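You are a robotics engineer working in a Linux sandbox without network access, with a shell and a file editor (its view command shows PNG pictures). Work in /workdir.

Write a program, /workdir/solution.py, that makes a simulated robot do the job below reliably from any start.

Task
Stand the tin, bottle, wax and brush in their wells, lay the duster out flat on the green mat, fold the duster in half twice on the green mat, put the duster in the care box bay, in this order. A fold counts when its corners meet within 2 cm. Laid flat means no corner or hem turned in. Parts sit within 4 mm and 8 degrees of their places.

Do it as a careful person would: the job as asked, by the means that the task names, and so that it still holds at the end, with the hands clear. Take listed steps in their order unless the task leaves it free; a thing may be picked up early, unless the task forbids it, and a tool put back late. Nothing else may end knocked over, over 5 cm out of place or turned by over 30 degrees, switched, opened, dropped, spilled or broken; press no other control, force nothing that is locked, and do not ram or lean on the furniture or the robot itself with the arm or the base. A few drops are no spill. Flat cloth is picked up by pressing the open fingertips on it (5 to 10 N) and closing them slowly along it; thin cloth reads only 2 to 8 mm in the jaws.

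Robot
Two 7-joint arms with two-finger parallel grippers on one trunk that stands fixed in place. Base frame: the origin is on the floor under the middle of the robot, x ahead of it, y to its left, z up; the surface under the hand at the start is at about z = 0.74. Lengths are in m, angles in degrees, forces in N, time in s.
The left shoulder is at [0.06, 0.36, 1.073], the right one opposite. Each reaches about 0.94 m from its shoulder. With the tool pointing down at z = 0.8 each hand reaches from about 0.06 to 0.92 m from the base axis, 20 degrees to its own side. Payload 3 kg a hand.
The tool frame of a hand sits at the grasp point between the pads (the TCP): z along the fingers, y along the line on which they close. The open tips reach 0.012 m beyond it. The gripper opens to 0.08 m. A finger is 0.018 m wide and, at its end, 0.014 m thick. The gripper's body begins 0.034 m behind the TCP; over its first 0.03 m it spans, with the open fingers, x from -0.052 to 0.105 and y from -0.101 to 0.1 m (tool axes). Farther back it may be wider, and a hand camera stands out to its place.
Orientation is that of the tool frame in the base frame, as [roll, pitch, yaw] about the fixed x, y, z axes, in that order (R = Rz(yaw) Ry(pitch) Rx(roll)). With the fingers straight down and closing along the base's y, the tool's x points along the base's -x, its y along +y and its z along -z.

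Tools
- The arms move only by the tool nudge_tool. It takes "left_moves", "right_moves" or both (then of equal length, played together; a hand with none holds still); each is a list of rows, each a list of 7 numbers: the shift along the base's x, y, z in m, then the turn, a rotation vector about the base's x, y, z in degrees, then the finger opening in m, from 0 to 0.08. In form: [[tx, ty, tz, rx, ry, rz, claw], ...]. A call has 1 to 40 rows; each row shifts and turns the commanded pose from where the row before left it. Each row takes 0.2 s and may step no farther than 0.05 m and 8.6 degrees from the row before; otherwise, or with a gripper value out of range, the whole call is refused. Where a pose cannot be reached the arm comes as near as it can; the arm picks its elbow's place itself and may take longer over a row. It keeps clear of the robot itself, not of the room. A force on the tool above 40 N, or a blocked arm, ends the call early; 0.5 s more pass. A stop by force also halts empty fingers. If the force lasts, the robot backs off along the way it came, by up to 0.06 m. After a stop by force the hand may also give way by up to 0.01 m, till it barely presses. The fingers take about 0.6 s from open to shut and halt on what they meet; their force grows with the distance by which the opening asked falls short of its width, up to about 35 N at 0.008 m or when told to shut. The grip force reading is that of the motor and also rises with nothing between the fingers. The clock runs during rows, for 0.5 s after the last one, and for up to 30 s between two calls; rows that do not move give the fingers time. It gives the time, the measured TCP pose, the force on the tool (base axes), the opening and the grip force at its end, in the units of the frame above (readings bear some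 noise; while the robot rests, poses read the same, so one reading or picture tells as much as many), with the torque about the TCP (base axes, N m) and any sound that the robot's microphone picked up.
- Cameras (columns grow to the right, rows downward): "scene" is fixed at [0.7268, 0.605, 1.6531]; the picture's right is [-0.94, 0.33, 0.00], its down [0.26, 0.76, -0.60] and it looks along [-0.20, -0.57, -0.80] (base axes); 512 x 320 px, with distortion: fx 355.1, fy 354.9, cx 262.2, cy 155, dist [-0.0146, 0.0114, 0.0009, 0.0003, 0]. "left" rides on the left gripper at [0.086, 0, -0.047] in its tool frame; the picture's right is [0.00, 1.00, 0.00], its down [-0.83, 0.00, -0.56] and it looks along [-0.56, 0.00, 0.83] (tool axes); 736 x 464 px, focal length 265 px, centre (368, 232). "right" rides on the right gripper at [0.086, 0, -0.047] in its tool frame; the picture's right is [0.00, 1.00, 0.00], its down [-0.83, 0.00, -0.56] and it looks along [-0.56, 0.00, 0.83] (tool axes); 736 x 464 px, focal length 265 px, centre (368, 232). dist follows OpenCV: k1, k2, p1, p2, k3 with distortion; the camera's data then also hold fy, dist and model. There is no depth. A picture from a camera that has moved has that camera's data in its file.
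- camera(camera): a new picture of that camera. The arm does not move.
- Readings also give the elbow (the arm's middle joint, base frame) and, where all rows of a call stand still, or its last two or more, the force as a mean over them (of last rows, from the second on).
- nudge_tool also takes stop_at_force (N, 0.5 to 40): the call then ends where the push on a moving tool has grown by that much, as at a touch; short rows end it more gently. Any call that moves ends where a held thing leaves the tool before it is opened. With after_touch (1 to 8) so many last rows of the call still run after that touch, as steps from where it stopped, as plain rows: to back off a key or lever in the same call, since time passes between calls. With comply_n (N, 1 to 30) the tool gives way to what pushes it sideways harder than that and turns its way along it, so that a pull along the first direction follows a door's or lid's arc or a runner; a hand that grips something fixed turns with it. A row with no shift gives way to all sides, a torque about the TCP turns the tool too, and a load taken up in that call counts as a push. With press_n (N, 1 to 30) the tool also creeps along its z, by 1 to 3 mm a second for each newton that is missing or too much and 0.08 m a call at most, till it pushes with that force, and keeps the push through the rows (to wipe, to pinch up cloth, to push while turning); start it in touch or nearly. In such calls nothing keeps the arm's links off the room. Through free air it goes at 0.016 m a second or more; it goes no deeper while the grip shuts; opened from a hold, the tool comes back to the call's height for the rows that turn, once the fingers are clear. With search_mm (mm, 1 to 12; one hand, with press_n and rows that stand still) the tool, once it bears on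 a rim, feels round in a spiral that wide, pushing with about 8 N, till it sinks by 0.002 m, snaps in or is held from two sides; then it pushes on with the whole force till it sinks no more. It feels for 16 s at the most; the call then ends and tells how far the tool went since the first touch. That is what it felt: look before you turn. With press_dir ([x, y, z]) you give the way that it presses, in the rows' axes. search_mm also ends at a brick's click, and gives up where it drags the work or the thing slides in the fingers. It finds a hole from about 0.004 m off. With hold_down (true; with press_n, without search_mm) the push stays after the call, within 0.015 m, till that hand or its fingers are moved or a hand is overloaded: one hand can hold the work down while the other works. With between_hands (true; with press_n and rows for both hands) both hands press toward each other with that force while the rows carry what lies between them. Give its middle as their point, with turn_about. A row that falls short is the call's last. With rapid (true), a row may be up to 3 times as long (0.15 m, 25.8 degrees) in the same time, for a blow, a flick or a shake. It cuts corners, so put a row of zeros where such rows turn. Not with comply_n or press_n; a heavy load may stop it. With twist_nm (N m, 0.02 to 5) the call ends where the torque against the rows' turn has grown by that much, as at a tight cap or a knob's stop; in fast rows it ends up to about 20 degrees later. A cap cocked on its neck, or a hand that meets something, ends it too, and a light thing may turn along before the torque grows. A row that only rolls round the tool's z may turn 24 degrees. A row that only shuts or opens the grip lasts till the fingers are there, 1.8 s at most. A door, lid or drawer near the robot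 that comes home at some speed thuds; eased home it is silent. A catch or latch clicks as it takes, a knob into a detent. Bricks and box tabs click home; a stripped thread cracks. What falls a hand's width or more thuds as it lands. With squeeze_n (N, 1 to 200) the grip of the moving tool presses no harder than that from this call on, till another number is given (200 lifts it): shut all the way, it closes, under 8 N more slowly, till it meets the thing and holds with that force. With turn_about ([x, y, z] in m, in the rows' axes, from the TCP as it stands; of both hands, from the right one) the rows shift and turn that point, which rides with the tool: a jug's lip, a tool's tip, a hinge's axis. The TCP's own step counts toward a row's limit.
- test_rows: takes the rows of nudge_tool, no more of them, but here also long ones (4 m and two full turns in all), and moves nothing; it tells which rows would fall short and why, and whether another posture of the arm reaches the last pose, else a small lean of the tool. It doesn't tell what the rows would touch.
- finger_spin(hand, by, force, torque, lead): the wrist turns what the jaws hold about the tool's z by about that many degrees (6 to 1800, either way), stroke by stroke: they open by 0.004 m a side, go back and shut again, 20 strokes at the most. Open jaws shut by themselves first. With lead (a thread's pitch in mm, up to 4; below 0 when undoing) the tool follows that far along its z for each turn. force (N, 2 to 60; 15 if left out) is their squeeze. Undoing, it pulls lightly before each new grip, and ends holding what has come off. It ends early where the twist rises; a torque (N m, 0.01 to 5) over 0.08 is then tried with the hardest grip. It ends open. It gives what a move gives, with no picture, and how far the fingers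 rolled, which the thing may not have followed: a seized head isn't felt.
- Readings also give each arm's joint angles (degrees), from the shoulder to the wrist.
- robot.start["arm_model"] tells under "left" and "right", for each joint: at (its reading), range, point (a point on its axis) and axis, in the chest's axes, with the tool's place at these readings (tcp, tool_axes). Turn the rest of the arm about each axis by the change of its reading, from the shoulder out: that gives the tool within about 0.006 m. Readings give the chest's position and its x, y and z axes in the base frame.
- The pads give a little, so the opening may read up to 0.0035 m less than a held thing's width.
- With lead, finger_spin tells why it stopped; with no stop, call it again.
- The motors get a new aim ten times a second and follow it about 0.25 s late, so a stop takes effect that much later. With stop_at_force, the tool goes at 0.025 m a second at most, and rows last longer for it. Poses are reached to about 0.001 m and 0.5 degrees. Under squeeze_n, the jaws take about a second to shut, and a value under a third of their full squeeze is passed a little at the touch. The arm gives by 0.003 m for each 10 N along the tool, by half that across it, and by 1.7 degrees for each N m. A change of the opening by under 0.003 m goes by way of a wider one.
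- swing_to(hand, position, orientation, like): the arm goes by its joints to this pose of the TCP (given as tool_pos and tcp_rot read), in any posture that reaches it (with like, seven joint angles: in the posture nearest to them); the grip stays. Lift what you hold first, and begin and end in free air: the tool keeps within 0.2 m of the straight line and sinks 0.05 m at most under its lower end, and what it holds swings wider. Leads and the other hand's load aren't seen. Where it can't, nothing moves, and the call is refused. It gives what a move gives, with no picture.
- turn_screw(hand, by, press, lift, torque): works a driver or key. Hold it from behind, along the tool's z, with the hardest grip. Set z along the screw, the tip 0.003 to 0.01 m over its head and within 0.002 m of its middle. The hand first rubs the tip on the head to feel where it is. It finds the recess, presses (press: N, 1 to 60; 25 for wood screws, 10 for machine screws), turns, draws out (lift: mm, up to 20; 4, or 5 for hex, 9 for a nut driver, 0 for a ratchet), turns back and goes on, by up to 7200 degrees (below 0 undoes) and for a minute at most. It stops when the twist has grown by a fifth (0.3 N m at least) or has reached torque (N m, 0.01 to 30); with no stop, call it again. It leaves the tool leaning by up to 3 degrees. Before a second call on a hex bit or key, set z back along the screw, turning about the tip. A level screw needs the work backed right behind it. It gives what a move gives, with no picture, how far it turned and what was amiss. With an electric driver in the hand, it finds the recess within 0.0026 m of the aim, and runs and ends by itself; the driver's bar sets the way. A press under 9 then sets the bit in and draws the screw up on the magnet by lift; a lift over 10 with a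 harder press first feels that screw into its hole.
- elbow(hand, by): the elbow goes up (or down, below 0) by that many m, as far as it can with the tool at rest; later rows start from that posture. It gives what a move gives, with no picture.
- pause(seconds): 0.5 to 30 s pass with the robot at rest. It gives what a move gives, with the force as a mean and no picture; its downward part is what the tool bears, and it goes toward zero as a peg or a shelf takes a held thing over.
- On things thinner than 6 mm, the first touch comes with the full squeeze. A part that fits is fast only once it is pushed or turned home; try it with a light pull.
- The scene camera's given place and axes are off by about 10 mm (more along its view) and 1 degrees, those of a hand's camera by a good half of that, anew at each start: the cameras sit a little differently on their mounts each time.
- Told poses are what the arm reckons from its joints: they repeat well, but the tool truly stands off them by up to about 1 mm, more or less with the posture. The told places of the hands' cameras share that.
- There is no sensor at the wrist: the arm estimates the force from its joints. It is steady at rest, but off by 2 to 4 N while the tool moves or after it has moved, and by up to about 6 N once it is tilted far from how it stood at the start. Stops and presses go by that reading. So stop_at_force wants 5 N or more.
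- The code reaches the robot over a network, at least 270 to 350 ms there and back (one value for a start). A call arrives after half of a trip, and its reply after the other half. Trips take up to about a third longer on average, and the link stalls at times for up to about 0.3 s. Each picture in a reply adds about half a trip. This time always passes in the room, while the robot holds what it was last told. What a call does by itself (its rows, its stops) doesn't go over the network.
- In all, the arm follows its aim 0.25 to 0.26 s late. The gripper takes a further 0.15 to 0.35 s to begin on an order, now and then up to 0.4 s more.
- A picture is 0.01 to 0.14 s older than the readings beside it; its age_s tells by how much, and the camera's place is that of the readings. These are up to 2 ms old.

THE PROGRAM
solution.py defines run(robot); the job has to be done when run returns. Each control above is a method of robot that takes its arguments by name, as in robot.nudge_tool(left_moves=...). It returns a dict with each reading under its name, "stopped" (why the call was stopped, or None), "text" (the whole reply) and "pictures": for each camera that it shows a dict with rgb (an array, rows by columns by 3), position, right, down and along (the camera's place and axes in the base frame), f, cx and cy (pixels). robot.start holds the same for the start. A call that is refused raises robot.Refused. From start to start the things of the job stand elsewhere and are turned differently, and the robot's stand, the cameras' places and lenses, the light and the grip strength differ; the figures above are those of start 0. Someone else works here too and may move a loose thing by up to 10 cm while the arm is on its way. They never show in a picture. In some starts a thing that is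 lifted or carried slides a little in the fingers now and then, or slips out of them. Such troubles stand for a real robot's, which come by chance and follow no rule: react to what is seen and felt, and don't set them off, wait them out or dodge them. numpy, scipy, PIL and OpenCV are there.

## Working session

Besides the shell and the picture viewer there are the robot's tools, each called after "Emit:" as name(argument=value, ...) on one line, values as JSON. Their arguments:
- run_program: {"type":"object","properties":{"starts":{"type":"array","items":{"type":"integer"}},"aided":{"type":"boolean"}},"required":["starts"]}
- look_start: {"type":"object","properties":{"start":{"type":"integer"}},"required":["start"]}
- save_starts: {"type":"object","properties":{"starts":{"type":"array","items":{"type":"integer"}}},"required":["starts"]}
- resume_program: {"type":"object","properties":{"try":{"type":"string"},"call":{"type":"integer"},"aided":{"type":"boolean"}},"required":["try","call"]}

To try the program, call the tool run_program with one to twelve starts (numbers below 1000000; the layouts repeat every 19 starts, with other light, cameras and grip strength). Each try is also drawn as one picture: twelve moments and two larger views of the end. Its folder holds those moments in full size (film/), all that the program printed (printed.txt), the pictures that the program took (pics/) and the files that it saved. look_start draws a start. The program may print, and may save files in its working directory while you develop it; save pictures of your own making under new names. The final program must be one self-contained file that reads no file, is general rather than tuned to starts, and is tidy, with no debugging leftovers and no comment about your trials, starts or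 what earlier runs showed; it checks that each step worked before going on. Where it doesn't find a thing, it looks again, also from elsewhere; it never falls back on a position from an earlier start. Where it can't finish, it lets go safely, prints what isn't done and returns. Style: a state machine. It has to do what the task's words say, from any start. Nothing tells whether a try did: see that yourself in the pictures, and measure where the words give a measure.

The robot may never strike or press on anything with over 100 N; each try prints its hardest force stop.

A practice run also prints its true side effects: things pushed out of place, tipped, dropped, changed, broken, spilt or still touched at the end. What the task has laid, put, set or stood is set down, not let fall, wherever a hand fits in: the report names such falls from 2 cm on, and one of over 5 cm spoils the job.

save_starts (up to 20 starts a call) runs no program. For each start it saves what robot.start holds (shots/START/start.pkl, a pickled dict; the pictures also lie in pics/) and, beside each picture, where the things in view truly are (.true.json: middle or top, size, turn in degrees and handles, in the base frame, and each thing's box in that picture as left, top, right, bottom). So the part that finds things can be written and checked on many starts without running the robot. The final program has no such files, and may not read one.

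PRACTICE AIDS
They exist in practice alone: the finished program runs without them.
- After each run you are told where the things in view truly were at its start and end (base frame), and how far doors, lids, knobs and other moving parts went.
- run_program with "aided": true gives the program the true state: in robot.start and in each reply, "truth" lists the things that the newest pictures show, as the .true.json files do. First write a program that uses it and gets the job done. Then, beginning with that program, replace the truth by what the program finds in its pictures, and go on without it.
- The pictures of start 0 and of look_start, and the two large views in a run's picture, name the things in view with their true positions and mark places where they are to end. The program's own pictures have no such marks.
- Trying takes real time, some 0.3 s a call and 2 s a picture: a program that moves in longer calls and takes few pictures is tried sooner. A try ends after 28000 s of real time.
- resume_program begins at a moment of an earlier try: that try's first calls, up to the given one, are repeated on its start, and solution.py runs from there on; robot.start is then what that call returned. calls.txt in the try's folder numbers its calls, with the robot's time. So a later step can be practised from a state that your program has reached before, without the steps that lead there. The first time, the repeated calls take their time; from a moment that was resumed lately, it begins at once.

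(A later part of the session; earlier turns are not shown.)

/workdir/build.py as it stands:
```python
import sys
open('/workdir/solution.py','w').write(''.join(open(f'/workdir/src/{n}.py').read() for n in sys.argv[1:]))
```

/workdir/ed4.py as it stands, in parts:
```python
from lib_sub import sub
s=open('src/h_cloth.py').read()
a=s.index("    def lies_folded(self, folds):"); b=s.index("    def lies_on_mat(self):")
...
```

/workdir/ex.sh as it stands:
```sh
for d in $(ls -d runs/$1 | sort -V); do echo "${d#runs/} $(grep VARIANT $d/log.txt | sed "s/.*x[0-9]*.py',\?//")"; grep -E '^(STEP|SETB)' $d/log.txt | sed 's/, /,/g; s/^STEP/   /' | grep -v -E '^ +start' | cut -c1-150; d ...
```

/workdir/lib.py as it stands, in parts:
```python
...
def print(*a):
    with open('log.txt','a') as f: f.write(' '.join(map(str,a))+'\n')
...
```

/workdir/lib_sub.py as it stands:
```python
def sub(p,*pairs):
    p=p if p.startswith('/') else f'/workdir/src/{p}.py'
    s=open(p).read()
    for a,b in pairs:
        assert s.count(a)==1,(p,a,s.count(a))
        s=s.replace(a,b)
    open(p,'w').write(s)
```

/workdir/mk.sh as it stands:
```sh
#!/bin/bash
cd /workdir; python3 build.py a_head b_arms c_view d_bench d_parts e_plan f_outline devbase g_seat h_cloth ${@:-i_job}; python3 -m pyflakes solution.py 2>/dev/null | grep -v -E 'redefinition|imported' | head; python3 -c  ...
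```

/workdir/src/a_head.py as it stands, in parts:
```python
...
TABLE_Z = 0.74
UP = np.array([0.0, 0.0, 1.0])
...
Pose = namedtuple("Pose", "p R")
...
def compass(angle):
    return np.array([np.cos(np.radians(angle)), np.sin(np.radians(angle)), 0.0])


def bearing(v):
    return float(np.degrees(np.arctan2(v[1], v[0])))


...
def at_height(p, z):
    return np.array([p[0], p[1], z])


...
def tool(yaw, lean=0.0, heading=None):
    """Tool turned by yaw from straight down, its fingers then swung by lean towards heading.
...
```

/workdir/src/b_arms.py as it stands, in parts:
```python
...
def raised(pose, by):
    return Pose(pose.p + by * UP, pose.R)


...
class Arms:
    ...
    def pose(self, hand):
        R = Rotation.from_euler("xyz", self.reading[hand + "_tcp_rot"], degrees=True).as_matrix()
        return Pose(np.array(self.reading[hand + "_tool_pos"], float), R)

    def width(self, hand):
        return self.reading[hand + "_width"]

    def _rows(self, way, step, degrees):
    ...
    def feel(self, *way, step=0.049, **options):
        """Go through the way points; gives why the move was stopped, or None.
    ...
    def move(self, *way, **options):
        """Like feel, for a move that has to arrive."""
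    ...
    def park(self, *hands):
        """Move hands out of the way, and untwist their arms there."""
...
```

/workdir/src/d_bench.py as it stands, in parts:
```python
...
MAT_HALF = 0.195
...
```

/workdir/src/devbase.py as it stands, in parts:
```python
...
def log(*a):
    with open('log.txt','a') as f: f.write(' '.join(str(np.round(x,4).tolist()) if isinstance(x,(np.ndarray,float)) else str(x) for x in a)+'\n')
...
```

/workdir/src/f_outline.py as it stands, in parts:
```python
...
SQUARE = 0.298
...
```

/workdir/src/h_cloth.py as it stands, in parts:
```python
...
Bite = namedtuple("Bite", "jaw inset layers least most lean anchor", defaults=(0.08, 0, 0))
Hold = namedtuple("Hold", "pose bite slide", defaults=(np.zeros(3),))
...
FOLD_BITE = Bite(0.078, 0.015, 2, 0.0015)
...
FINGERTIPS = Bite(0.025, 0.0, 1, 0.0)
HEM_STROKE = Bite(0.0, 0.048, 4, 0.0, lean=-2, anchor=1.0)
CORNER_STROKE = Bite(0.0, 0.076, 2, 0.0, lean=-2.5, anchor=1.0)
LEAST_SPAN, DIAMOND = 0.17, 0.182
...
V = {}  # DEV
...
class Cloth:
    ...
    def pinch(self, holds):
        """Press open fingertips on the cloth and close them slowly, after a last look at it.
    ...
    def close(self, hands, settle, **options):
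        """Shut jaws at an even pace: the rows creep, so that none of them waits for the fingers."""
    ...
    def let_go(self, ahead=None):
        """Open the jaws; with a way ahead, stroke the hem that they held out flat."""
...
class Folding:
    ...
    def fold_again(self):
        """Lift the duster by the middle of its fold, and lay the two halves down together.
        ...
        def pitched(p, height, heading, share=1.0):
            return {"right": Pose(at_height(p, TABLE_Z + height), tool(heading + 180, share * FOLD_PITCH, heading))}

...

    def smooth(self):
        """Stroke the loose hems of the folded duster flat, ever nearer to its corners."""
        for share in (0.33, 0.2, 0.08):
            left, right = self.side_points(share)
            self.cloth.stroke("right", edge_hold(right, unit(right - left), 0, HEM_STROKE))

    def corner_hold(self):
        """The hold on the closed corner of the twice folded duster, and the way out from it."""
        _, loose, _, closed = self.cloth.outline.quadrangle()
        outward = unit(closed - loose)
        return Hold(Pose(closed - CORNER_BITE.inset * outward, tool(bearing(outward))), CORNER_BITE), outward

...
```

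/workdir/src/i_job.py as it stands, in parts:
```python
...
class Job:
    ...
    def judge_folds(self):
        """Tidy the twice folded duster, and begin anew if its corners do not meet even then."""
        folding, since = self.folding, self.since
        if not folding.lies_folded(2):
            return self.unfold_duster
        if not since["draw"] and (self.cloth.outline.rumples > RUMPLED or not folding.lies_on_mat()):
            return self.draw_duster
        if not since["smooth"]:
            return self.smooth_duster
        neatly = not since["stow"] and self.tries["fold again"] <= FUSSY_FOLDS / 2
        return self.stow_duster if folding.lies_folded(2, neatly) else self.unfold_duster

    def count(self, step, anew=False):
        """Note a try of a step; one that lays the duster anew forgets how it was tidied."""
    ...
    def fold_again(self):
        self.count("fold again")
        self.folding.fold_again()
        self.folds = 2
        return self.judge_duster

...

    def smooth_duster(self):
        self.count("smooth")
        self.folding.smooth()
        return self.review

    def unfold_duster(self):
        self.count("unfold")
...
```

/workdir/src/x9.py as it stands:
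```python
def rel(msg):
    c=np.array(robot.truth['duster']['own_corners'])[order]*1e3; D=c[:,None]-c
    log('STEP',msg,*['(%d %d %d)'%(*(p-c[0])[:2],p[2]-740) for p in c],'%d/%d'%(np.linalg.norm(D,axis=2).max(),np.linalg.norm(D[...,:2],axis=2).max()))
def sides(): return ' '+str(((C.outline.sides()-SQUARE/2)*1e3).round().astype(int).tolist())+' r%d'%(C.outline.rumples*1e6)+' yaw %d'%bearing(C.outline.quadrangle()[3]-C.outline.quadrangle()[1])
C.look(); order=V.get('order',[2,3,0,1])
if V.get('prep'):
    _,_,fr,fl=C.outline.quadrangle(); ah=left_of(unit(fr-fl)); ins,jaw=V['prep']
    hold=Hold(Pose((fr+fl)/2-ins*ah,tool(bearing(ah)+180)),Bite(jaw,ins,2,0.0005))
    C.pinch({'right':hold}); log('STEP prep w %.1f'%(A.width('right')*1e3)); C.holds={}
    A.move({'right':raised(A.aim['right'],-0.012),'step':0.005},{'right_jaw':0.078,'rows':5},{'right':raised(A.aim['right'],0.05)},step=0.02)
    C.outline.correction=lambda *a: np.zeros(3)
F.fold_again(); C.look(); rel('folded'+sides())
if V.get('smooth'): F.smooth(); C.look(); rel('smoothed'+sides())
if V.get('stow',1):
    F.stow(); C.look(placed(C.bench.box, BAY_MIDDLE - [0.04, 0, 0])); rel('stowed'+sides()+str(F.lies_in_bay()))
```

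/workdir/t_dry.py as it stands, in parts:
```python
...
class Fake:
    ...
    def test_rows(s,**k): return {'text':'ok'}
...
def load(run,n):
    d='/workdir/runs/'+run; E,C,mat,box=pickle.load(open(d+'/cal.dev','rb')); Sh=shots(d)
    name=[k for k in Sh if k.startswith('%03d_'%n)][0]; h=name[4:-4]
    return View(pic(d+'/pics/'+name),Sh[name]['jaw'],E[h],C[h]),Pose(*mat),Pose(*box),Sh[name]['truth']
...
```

Emit:
resume_program(try="057_start137", call=165, aided=true)

```text
start 137: the program ran to its end; ended at 494 s after 19 calls; force stops 0; side effects: none; picture: runs/072_start137/film.png
truly, at the start (base frame, m): dubbin tin middle [0.39, 0.327, 0.754], turned -102.0 degrees; oil bottle middle [0.54, 0.419, 0.779], turned -92.0 degrees; wax block middle [0.44, 0.245, 0.757], turned 98.0 degrees; horsehair brush middle [0.589, 0.079, 0.757], turned -108.0 degrees; duster middle [0.55, -0.101, 0.761], its own corners [[0.49, -0.003, 0.741], [0.542, -0.099, 0.741], [0.671, -0.155, 0.748], [0.484, -0.101, 0.741]], 22% lying open; green mat top [0.578, -0.08, 0.74], turned -90.0 degrees; care box bay top [0.591, 0.245, 0.746], turned -90.0 degrees; wooden care box middle [0.628, 0.245, 0.753], turned -90.0 degrees; pocket panel middle [0.668, -0.395, 0.759], turned -90.0 degrees; order box lid flap middle [0.598, 0.587, 0.741], turned to 0.0 degrees (shut 90.0, open 0.0); ring tab middle [0.863, -0.317, 0.759], turned -90.0 degrees; flap panel middle [0.758, -0.395, 0.759], turned -90.0 degrees
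truly, at the end (base frame, m): dubbin tin middle [0.73, 0.326, 0.76], turned -109.0 degrees; oil bottle middle [0.728, 0.261, 0.785], turned -86.0 degrees; wax block middle [0.729, 0.21, 0.763], turned 90.0 degrees; horsehair brush middle [0.728, 0.16, 0.763], turned -90.0 degrees; duster middle [0.638, -0.005, 0.744], its own corners [[0.598, -0.09, 0.741], [0.596, -0.094, 0.742], [0.593, -0.095, 0.743], [0.582, -0.087, 0.751]], 27% lying open; green mat top [0.578, -0.08, 0.74], turned -90.0 degrees; care box bay top [0.591, 0.245, 0.746], turned -90.0 degrees; order box right lid wing middle [0.489, 0.688, 0.741], turned to 0.0 degrees (shut 90.0, open 0.0); order box lid flap middle [0.598, 0.587, 0.741], turned to 0.0 degrees (shut 90.0, open 0.0); order box lid middle [0.598, 0.691, 0.741], turned to 0.0 degrees (shut 90.0, open 0.0); order box right back ear middle [0.48, 0.8, 0.741], turned to 0.0 degrees (shut 90.0, open 0.0); order box back wall middle [0.598, 0.799, 0.741], turned to -0.0 degrees (shut 90.0, open 0.0); order box left lid wing middle [0.707, 0.688, 0.741], turned to 0.0 degrees (shut 90.0, open 0.0); order box right side middle [0.48, 0.911, 0.741], turned to 0.0 degrees (shut 90.0, open 0.0)
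truly, parts that move: order box lid flap turns from 90 (shut) to 0 (open) degrees: 0 at the start, 0 to 0 on the way, 0 at the end; order box right lid wing turns from 90 (shut) to 0 (open) degrees: 0 at the start, 0 to 0 on the way, 0 at the end; order box lid turns from 90 (shut) to 0 (open) degrees: 0 at the start, 0 to 0 on the way, 0 at the end; order box right back ear turns from 90 (shut) to 0 (open) degrees: 0 at the start, 0 to 0 on the way, 0 at the end; order box back wall turns from 90 (shut) to 0 (open) degrees: -0 at the start, -0 to -0 on the way, -0 at the end; order box left lid wing turns from 90 (shut) to 0 (open) degrees: 0 at the start, 0 to 0 on the way, 0 at the end; order box right side turns from 90 (shut) to 0 (open) degrees: 0 at the start, 0 to 0 on the way, 0 at the end
run='057_start137',exp='x9.py',stow=0,prep=(0.014,0.078),inset=0.026
```

```bash
cd /workdir; bash ex.sh '07[0-2]_*'; grep -h -A1 hanging runs/07[0-2]_*/log.txt | cut -c1-170
```

```text
070_start137 stow=0,pitch=66,endshare=0.7
    folded [5,9,2,1] r0 yaw 55 (0 0 2) (-8 10 10) (12 5 1) (5 2 2) 22/20
071_start137 stow=0,prep=(0.10,0.04)
    prep w 2.2
    folded [19,-2,2,9] r0 yaw 53 (0 0 2) (-23 21 3) (1 23 2) (11 1 1) 39/39
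072_start137 stow=0,prep=(0.014,0.078),inset=0.026
    prep w 4.0
    folded [6,8,-1,0] r0 yaw 60 (0 0 3) (-11 8 11) (5 5 1) (3 1 2) 19/16
hanging [3.7]
   TRUE 0.1 [[0.609, -0.059, 0.771], [0.619, -0.073, 0.772], [0.617, -0.082, 0.768], [0.606, -0.092, 0.77]] top 0.967 all 33
--
hanging [4.3]
   TRUE 0.1 [[0.585, -0.081, 0.772], [0.605, -0.079, 0.763], [0.602, -0.096, 0.76], [0.573, -0.103, 0.762]] top 0.963 all 40
--
hanging [3.4]
   TRUE 0.1 [[0.59, -0.079, 0.794], [0.594, -0.08, 0.795], [0.596, -0.102, 0.797], [0.581, -0.108, 0.796]] top 0.988 all 31
```

```bash
cd /workdir && grep -h -E '^in bay' runs/05[5-7]_*/log.txt | cut -c1-60 | tr '\n' ';'; echo; for d in runs/05[5-7]_*; do grep -B4 '^in bay' $d/log.txt | grep '^outline' | tail -1 | python3 -c "
import sys,re,numpy as np
for l in sys.stdin:
    c=np.array([x[0] for x in eval(l[l.index('['):])])
    if len(c)==4:
        a=c[np.argmin(c.sum(1))]; b=c[np.argmax(c.sum(1))]; print(round(np.degrees(np.arctan2(*(b-a)[::-1]))),end=' ')"; done; echo
cat > src/x11.py <<'EOF'
M=[(.678,-.08),(.528,-.13),(.578,-.23),(.628,-.23),(.678,-.28),(.728,-.28),(.728,-.13),(.528,-.18),(.578,-.08)]
A.park('right')
for pitch,head,skew,trail in ((52,55,0,.08),(50,45,0,.07),(50,40,20,.07),(50,30,20,.07),(45,40,20,.05)):
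  out=[]
  for mx,my in M:
    near=np.clip(0.45-mx,0.025-MAT_HALF,0.08-MAT_HALF); start=np.array([mx+near+0.135,my+0.01,0.76]); clear=DIAMOND+0.025
    def P(p,z,h,s=1.0): return {'right':Pose(at_height(p,TABLE_Z+z),tool(h+180,s*pitch,h))}
    sh=np.array([max(start[0]-0.07,0.57)-start[0],0,0]); al=compass(head)
    foot=np.array([mx+np.clip(0.68-mx,-0.005,0.15),my+0.125,0])-SQUARE/np.sqrt(2)*al
    way=[P(start,0.16,0,0),P(start,0.02,0,0)]+[P(start+s*sh,0.03+s*(clear-0.03),0,s) for s in (0.25,0.5,0.75,1)]
    way+=[P(foot+x*al,z,head+skew-90,min(1,0.815+z)) for x,z in [(-trail,clear),(-trail,DIAMOND+0.008),*np.linspace((0,DIAMOND-0.028),(DIAMOND-0.005,0.035),7)]]
    t=robot.r.test_rows(**A._rows(way,0.3,45)[0])['text']
    out.append('ok' if 'short' not in t else t[:150].replace('\n',' '))
  log('STEP',pitch,head,skew,trail,*out)
EOF
cat > queue.txt <<'EOF'
run='057_start137',exp='x11.py'
EOF
python3 - <<'EOF'
import pickle,glob
s=pickle.load(open(glob.glob('/workdir/shots/*/start.pkl')[0],'rb')); print([j['range'] for j in s['arm_model']['right']['joints']] if 'joints' in s['arm_model']['right'] else s['arm_model']['right'].keys())
EOF
```

```text
in bay True [-9.3515, -3.7227, 3.0];in bay True [-16.5941, 1.5532, 3.0];in bay True [-4.811, -7.1016, 3.0];in bay True [-16.2662, 1.9556, 3.0];in bay True [-14.7981, -1.0124, 3.0];in bay True [-1.8654, -16.9203, 3.0];in bay True [4.4787, -5.494, 3.0];in bay True [-17.5726, 4.1108, 3.0];in bay True [-14.4982, 2.5026, 3.0];in bay True [-0.6712, -6.5195, 3.0];in bay True [-9.3835, -2.7689, 3.0];in bay True [-1.9016, -8.0211, 3.0];in bay True [-8.9179, -4.2015, 3.0];in bay True [12.4698, -21.0493, 3.0];in bay True [-9.2977, -1.3935, 3.0];in bay True [-6.5604, -0.9678, 3.0];in bay True [-8.7827, -2.6772, 3.0];in bay True [-6.7875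, -7.0461, 3.0];in bay True [-5.2979, -5.7586, 3.0];in bay True [-0.6899, -6.3152, 3.0];in bay True [5.2439, -14.5714, 3.0];in bay True [11.0854, -4.7829, 3.0];in bay True [-2.1289, -5.2936, 3.0];in bay True [2.7435, -8.5896, 3.0];in bay True [3.4401, -14.4515, 3.0];
39 37 43 36 39 37 33 34 42 40 46 44 57 41 39 41 43 41 45 43 46 45 51 47 
dict_keys(['at', 'range', 'point', 'axis', 'slides', 'tcp', 'tool_axes'])
```

Emit:
resume_program(try="057_start137", call=165, aided=true)

```text
start 137: the program ran to its end; ended at 462 s after 46 calls; force stops 0; side effects: none; picture: runs/073_start137/film.png
truly, at the start (base frame, m): dubbin tin middle [0.39, 0.327, 0.754], turned -102.0 degrees; oil bottle middle [0.54, 0.419, 0.779], turned -92.0 degrees; wax block middle [0.44, 0.245, 0.757], turned 98.0 degrees; horsehair brush middle [0.589, 0.079, 0.757], turned -108.0 degrees; duster middle [0.55, -0.101, 0.761], its own corners [[0.49, -0.003, 0.741], [0.542, -0.099, 0.741], [0.671, -0.155, 0.748], [0.484, -0.101, 0.741]], 22% lying open; green mat top [0.578, -0.08, 0.74], turned -90.0 degrees; care box bay top [0.591, 0.245, 0.746], turned -90.0 degrees; wooden care box middle [0.628, 0.245, 0.753], turned -90.0 degrees; pocket panel middle [0.668, -0.395, 0.759], turned -90.0 degrees; order box lid flap middle [0.598, 0.587, 0.741], turned to 0.0 degrees (shut 90.0, open 0.0); ring tab middle [0.863, -0.317, 0.759], turned -90.0 degrees; flap panel middle [0.758, -0.395, 0.759], turned -90.0 degrees
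truly, at the end (base frame, m): dubbin tin middle [0.73, 0.326, 0.76], turned -109.0 degrees; oil bottle middle [0.728, 0.261, 0.785], turned -86.0 degrees; wax block middle [0.729, 0.21, 0.763], turned 90.0 degrees; horsehair brush middle [0.728, 0.16, 0.763], turned -90.0 degrees; duster middle [0.519, -0.082, 0.743], its own corners [[0.452, 0.065, 0.741], [0.452, 0.061, 0.742], [0.449, -0.23, 0.741], [0.449, -0.226, 0.748]], 51% lying open; green mat top [0.578, -0.08, 0.74], turned -90.0 degrees; care box bay top [0.591, 0.245, 0.746], turned -90.0 degrees; order box right lid wing middle [0.489, 0.688, 0.741], turned to 0.0 degrees (shut 90.0, open 0.0); order box lid flap middle [0.598, 0.587, 0.741], turned to 0.0 degrees (shut 90.0, open 0.0); order box lid middle [0.598, 0.691, 0.741], turned to 0.0 degrees (shut 90.0, open 0.0); order box right back ear middle [0.48, 0.8, 0.741], turned to 0.0 degrees (shut 90.0, open 0.0); order box back wall middle [0.598, 0.799, 0.741], turned to -0.0 degrees (shut 90.0, open 0.0); pocket panel middle [0.668, -0.395, 0.759], turned -90.0 degrees; order box left lid wing middle [0.707, 0.688, 0.741], turned to 0.0 degrees (shut 90.0, open 0.0); small satchel middle [0.75, -0.65, 0.77], turned -90.0 degrees; order box right side middle [0.48, 0.911, 0.741], turned to 0.0 degrees (shut 90.0, open 0.0)
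truly, parts that move: order box lid flap turns from 90 (shut) to 0 (open) degrees: 0 at the start, 0 to 0 on the way, 0 at the end; order box right lid wing turns from 90 (shut) to 0 (open) degrees: 0 at the start, 0 to 0 on the way, 0 at the end; order box lid turns from 90 (shut) to 0 (open) degrees: 0 at the start, 0 to 0 on the way, 0 at the end; order box right back ear turns from 90 (shut) to 0 (open) degrees: 0 at the start, 0 to 0 on the way, 0 at the end; order box back wall turns from 90 (shut) to 0 (open) degrees: -0 at the start, -0 to -0 on the way, -0 at the end; order box left lid wing turns from 90 (shut) to 0 (open) degrees: 0 at the start, 0 to 0 on the way, 0 at the end; order box right side turns from 90 (shut) to 0 (open) degrees: 0 at the start, 0 to 0 on the way, 0 at the end
run='057_start137',exp='x11.py'
```

```bash
cd /workdir; grep -E '^(STEP|SETB)' runs/073_start137/log.txt | cut -c1-900
```

```text
STEP 52 55 0 0.08 ok ok ok ok ok ok ok ok ok
STEP 50 45 0 0.07 ok ok ok ok ok ok ok ok ok
STEP 50 40 20 0.07 ok ok ok ok ok ok ok ok ok
STEP 50 30 20 0.07 ok ok ok ok ok ok ok ok ok
STEP 45 40 20 0.05 ok ok ok ok ok ok ok ok ok
```

```bash
cd /workdir && python3 - <<'EOF'
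from lib_sub import sub
sub('h_cloth',("np.clip(0.68 - self.cloth.bench.mat.p[0], -0.005, 0.1), 0.125)","np.clip(0.68 - self.cloth.bench.mat.p[0], -0.005, 0.13), 0.125)"),
("FOLD_PITCH, FOLD_HEADING = V.get('pitch', 52), V.get('head', 55)  # DEV","FOLD_PITCH, FOLD_HEADING, FOLD_SKEW = V.get('pitch', 52), V.get('head', 48), V.get('skew', 0)  # DEV"),
("pitched(foot + x * along, z, FOLD_HEADING - 90,","pitched(foot + x * along, z, FOLD_HEADING + FOLD_SKEW - 90,"),
("""for x, z in way], 0.02)
        cloth.let_go()
""","""for x, z in way], 0.02)
        cloth.let_go()
        self.arms.park("right")
"""),
("""        cloth.pinch({"right": Hold(pitched(middle, 0, bearing(ahead), 0)["right"], FOLD_BITE)})
""","""        cloth.pinch({"right": Hold(pitched(middle, 0, bearing(ahead), 0)["right"], FOLD_BITE)})
        if V.get('double'): A = self.arms; A.move({'right': raised(A.aim['right'], -0.012), 'step': 0.005}, {'right_jaw': 0.078, 'rows': 5}, {'right': A.aim['right'].p - 0.012 * UP - V['double'] * ahead, 'step': 0.005}, {'right': A.aim['right'].p - 0.018 * UP - V['double'] * ahead, 'step': 0.003}); cloth.close(['right'], 0, press_n=8); log('pinched again', A.width('right') * 1000); A.feel({'right': raised(A.aim['right'], 0.02)}, step=0.01)  # DEV
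"""),
("start, clear = self.arms.pose(\"right\").p, DIAMOND + 0.025","DIAMOND = 0.182 - 0.02 * bool(V.get('double'))  # DEV\n        start, clear = self.arms.pose(\"right\").p, DIAMOND + 0.025"),
("ahead = box.R @ compass(52)","ahead = box.R @ compass(48)"),("[0.056, 0.045, 0.02]","[0.056, 0.052, 0.02]"))
EOF
./mk.sh; cat > queue.txt <<'EOF'
run='057_start137',exp='x9.py',head=38,skew=25
EOF
```

```text
(no output)
```

Emit:
resume_program(try="057_start137", call=165, aided=true)

```text
start 137: the program ran to its end; ended at 526 s after 26 calls; force stops 0; side effects: none; picture: runs/074_start137/film.png
truly, at the start (base frame, m): dubbin tin middle [0.39, 0.327, 0.754], turned -102.0 degrees; oil bottle middle [0.54, 0.419, 0.779], turned -92.0 degrees; wax block middle [0.44, 0.245, 0.757], turned 98.0 degrees; horsehair brush middle [0.589, 0.079, 0.757], turned -108.0 degrees; duster middle [0.55, -0.101, 0.761], its own corners [[0.49, -0.003, 0.741], [0.542, -0.099, 0.741], [0.671, -0.155, 0.748], [0.484, -0.101, 0.741]], 22% lying open; green mat top [0.578, -0.08, 0.74], turned -90.0 degrees; care box bay top [0.591, 0.245, 0.746], turned -90.0 degrees; wooden care box middle [0.628, 0.245, 0.753], turned -90.0 degrees; pocket panel middle [0.668, -0.395, 0.759], turned -90.0 degrees; order box lid flap middle [0.598, 0.587, 0.741], turned to 0.0 degrees (shut 90.0, open 0.0); ring tab middle [0.863, -0.317, 0.759], turned -90.0 degrees; flap panel middle [0.758, -0.395, 0.759], turned -90.0 degrees
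truly, at the end (base frame, m): dubbin tin middle [0.73, 0.326, 0.76], turned -109.0 degrees; oil bottle middle [0.728, 0.261, 0.785], turned -86.0 degrees; wax block middle [0.729, 0.21, 0.763], turned 90.0 degrees; horsehair brush middle [0.728, 0.16, 0.763], turned -90.0 degrees; duster middle [0.601, 0.235, 0.752], its own corners [[0.533, 0.161, 0.748], [0.546, 0.151, 0.747], [0.549, 0.15, 0.749], [0.542, 0.163, 0.759]], 26% lying open; green mat top [0.578, -0.08, 0.74], turned -90.0 degrees; care box bay top [0.591, 0.245, 0.746], turned -90.0 degrees; wooden care box middle [0.628, 0.245, 0.753], turned -90.0 degrees; pocket panel middle [0.668, -0.395, 0.759], turned -90.0 degrees; small satchel middle [0.75, -0.65, 0.77], turned -90.0 degrees
truly, parts that move: order box lid flap turns from 90 (shut) to 0 (open) degrees: 0 at the start, 0 to 0 on the way, 0 at the end; order box right lid wing turns from 90 (shut) to 0 (open) degrees: 0 at the start, 0 to 0 on the way, 0 at the end; order box lid turns from 90 (shut) to 0 (open) degrees: 0 at the start, 0 to 0 on the way, 0 at the end; order box right back ear turns from 90 (shut) to 0 (open) degrees: 0 at the start, 0 to 0 on the way, 0 at the end; order box back wall turns from 90 (shut) to 0 (open) degrees: -0 at the start, -0 to -0 on the way, -0 at the end; order box left lid wing turns from 90 (shut) to 0 (open) degrees: 0 at the start, 0 to 0 on the way, 0 at the end; order box right side turns from 90 (shut) to 0 (open) degrees: 0 at the start, 0 to 0 on the way, 0 at the end
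run='057_start137',exp='x9.py',head=38,skew=25
```

```bash
cd /workdir; bash ex.sh '074_*'; grep -h -A1 hanging runs/074_*/log.txt | cut -c1-170; ls runs/074_start137/pics/*.png | tail -3
```

```text
074_start137 head=38,skew=25
    folded [11,7,-1,1] r0 yaw 44 (0 0 1) (-4 8 10) (-4 19 1) (5 2 1) 19/19
    stowed [14,8,-12,-10] r266 yaw 49True (0 0 9) (-7 13 19) (-16 11 8) (-3 1 7) 19/19
hanging [4.0]
   TRUE 0.1 [[0.585, -0.061, 0.765], [0.598, -0.07, 0.766], [0.596, -0.083, 0.762], [0.587, -0.095, 0.764]] top 0.968 all 34
runs/074_start137/pics/220_right.png
runs/074_start137/pics/224_left.png
runs/074_start137/pics/233_left.png
```

```bash
cd /workdir && python3 - <<'EOF'
from lib_sub import sub
s=open('src/h_cloth.py').read()
a=s.index('    def smooth(self):'); b=s.index('    def corner_hold(self):')
s=s[:a]+s[b:]
s=s.replace("HEM_STROKE = Bite(0.0, 0.048, 4, 0.0, lean=-2, anchor=1.0)\n","")
open('src/h_cloth.py','w').write(s)
sub('i_job',('''        if not since["smooth"]:
            return self.smooth_duster
''','''        if V.get('force') and not since['stow']: return self.stow_duster  # DEV
'''),('''    def smooth_duster(self):
        self.count("smooth")
        self.folding.smooth()
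        return self.review

''',''),('''        self.folding.fold_again()
        self.folds = 2
        return self.judge_duster''','''        self.folding.fold_again()
        self.folds = 2
        return self.review'''))
EOF
./mk.sh; python3 - <<'EOF'
A=dict(pitch=58,skew=10,head=43,inset=.017,endshare=.8); B=dict(pitch=52,skew=10,head=43,inset=.014,double=.012); C=dict(pitch=66,skew=15,head=42,inset=.017,endshare=.7)
v={'all':dict(skip=1,setbacks=10,real=1150,cycles=1,force=1)}
for s,x in zip((159,160,161,163,167,169,178,179,180,182,186,188),(A,B,C,A,B,C,B,C,A,B,C,A)): v[s]=x
open('variants.txt','w').write(repr(v))
EOF
grep -n -A14 'def survey' src/g_seat.py | head -40
```

```text
36:    def survey(self, attempt):
37-        """Find the mat and the box, and by their lines how the cameras sit on the hands."""
38-        aside = np.array(ASIDE[attempt % len(ASIDE)])
39-        if attempt == 0:
40-            pictures = self.robot.start["pictures"]
41-        else:
42-            self.arms.park(*HANDS)
43-            pictures = {c: self.robot.camera(camera=c)["pictures"][c] for c in (*HANDS, "scene")}
44-        views = {h: [View(pictures[h], self.arms.width(h))] for h in HANDS}
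45-        score, mat = find_mat([View(pictures["scene"]), *views["left"], *views["right"]])
46-        spot = aside + (mat.p if score > 0.4 else BENCH_MIDDLE)
47-        for offset, *angles in (((-0.03, 0.12, 0), 90, 25, 0.36), ((-0.09, 0, 0), 180, 0, 0.4)):
48-            views["right"].append(self.look("right", eye_pose(spot + offset, *angles)))
49-        score, box = find_box(views["left"] + views["right"])
50-        spot = aside + (box.p if score > 0.3 else BENCH_MIDDLE + [0, 0.2, 0])
```

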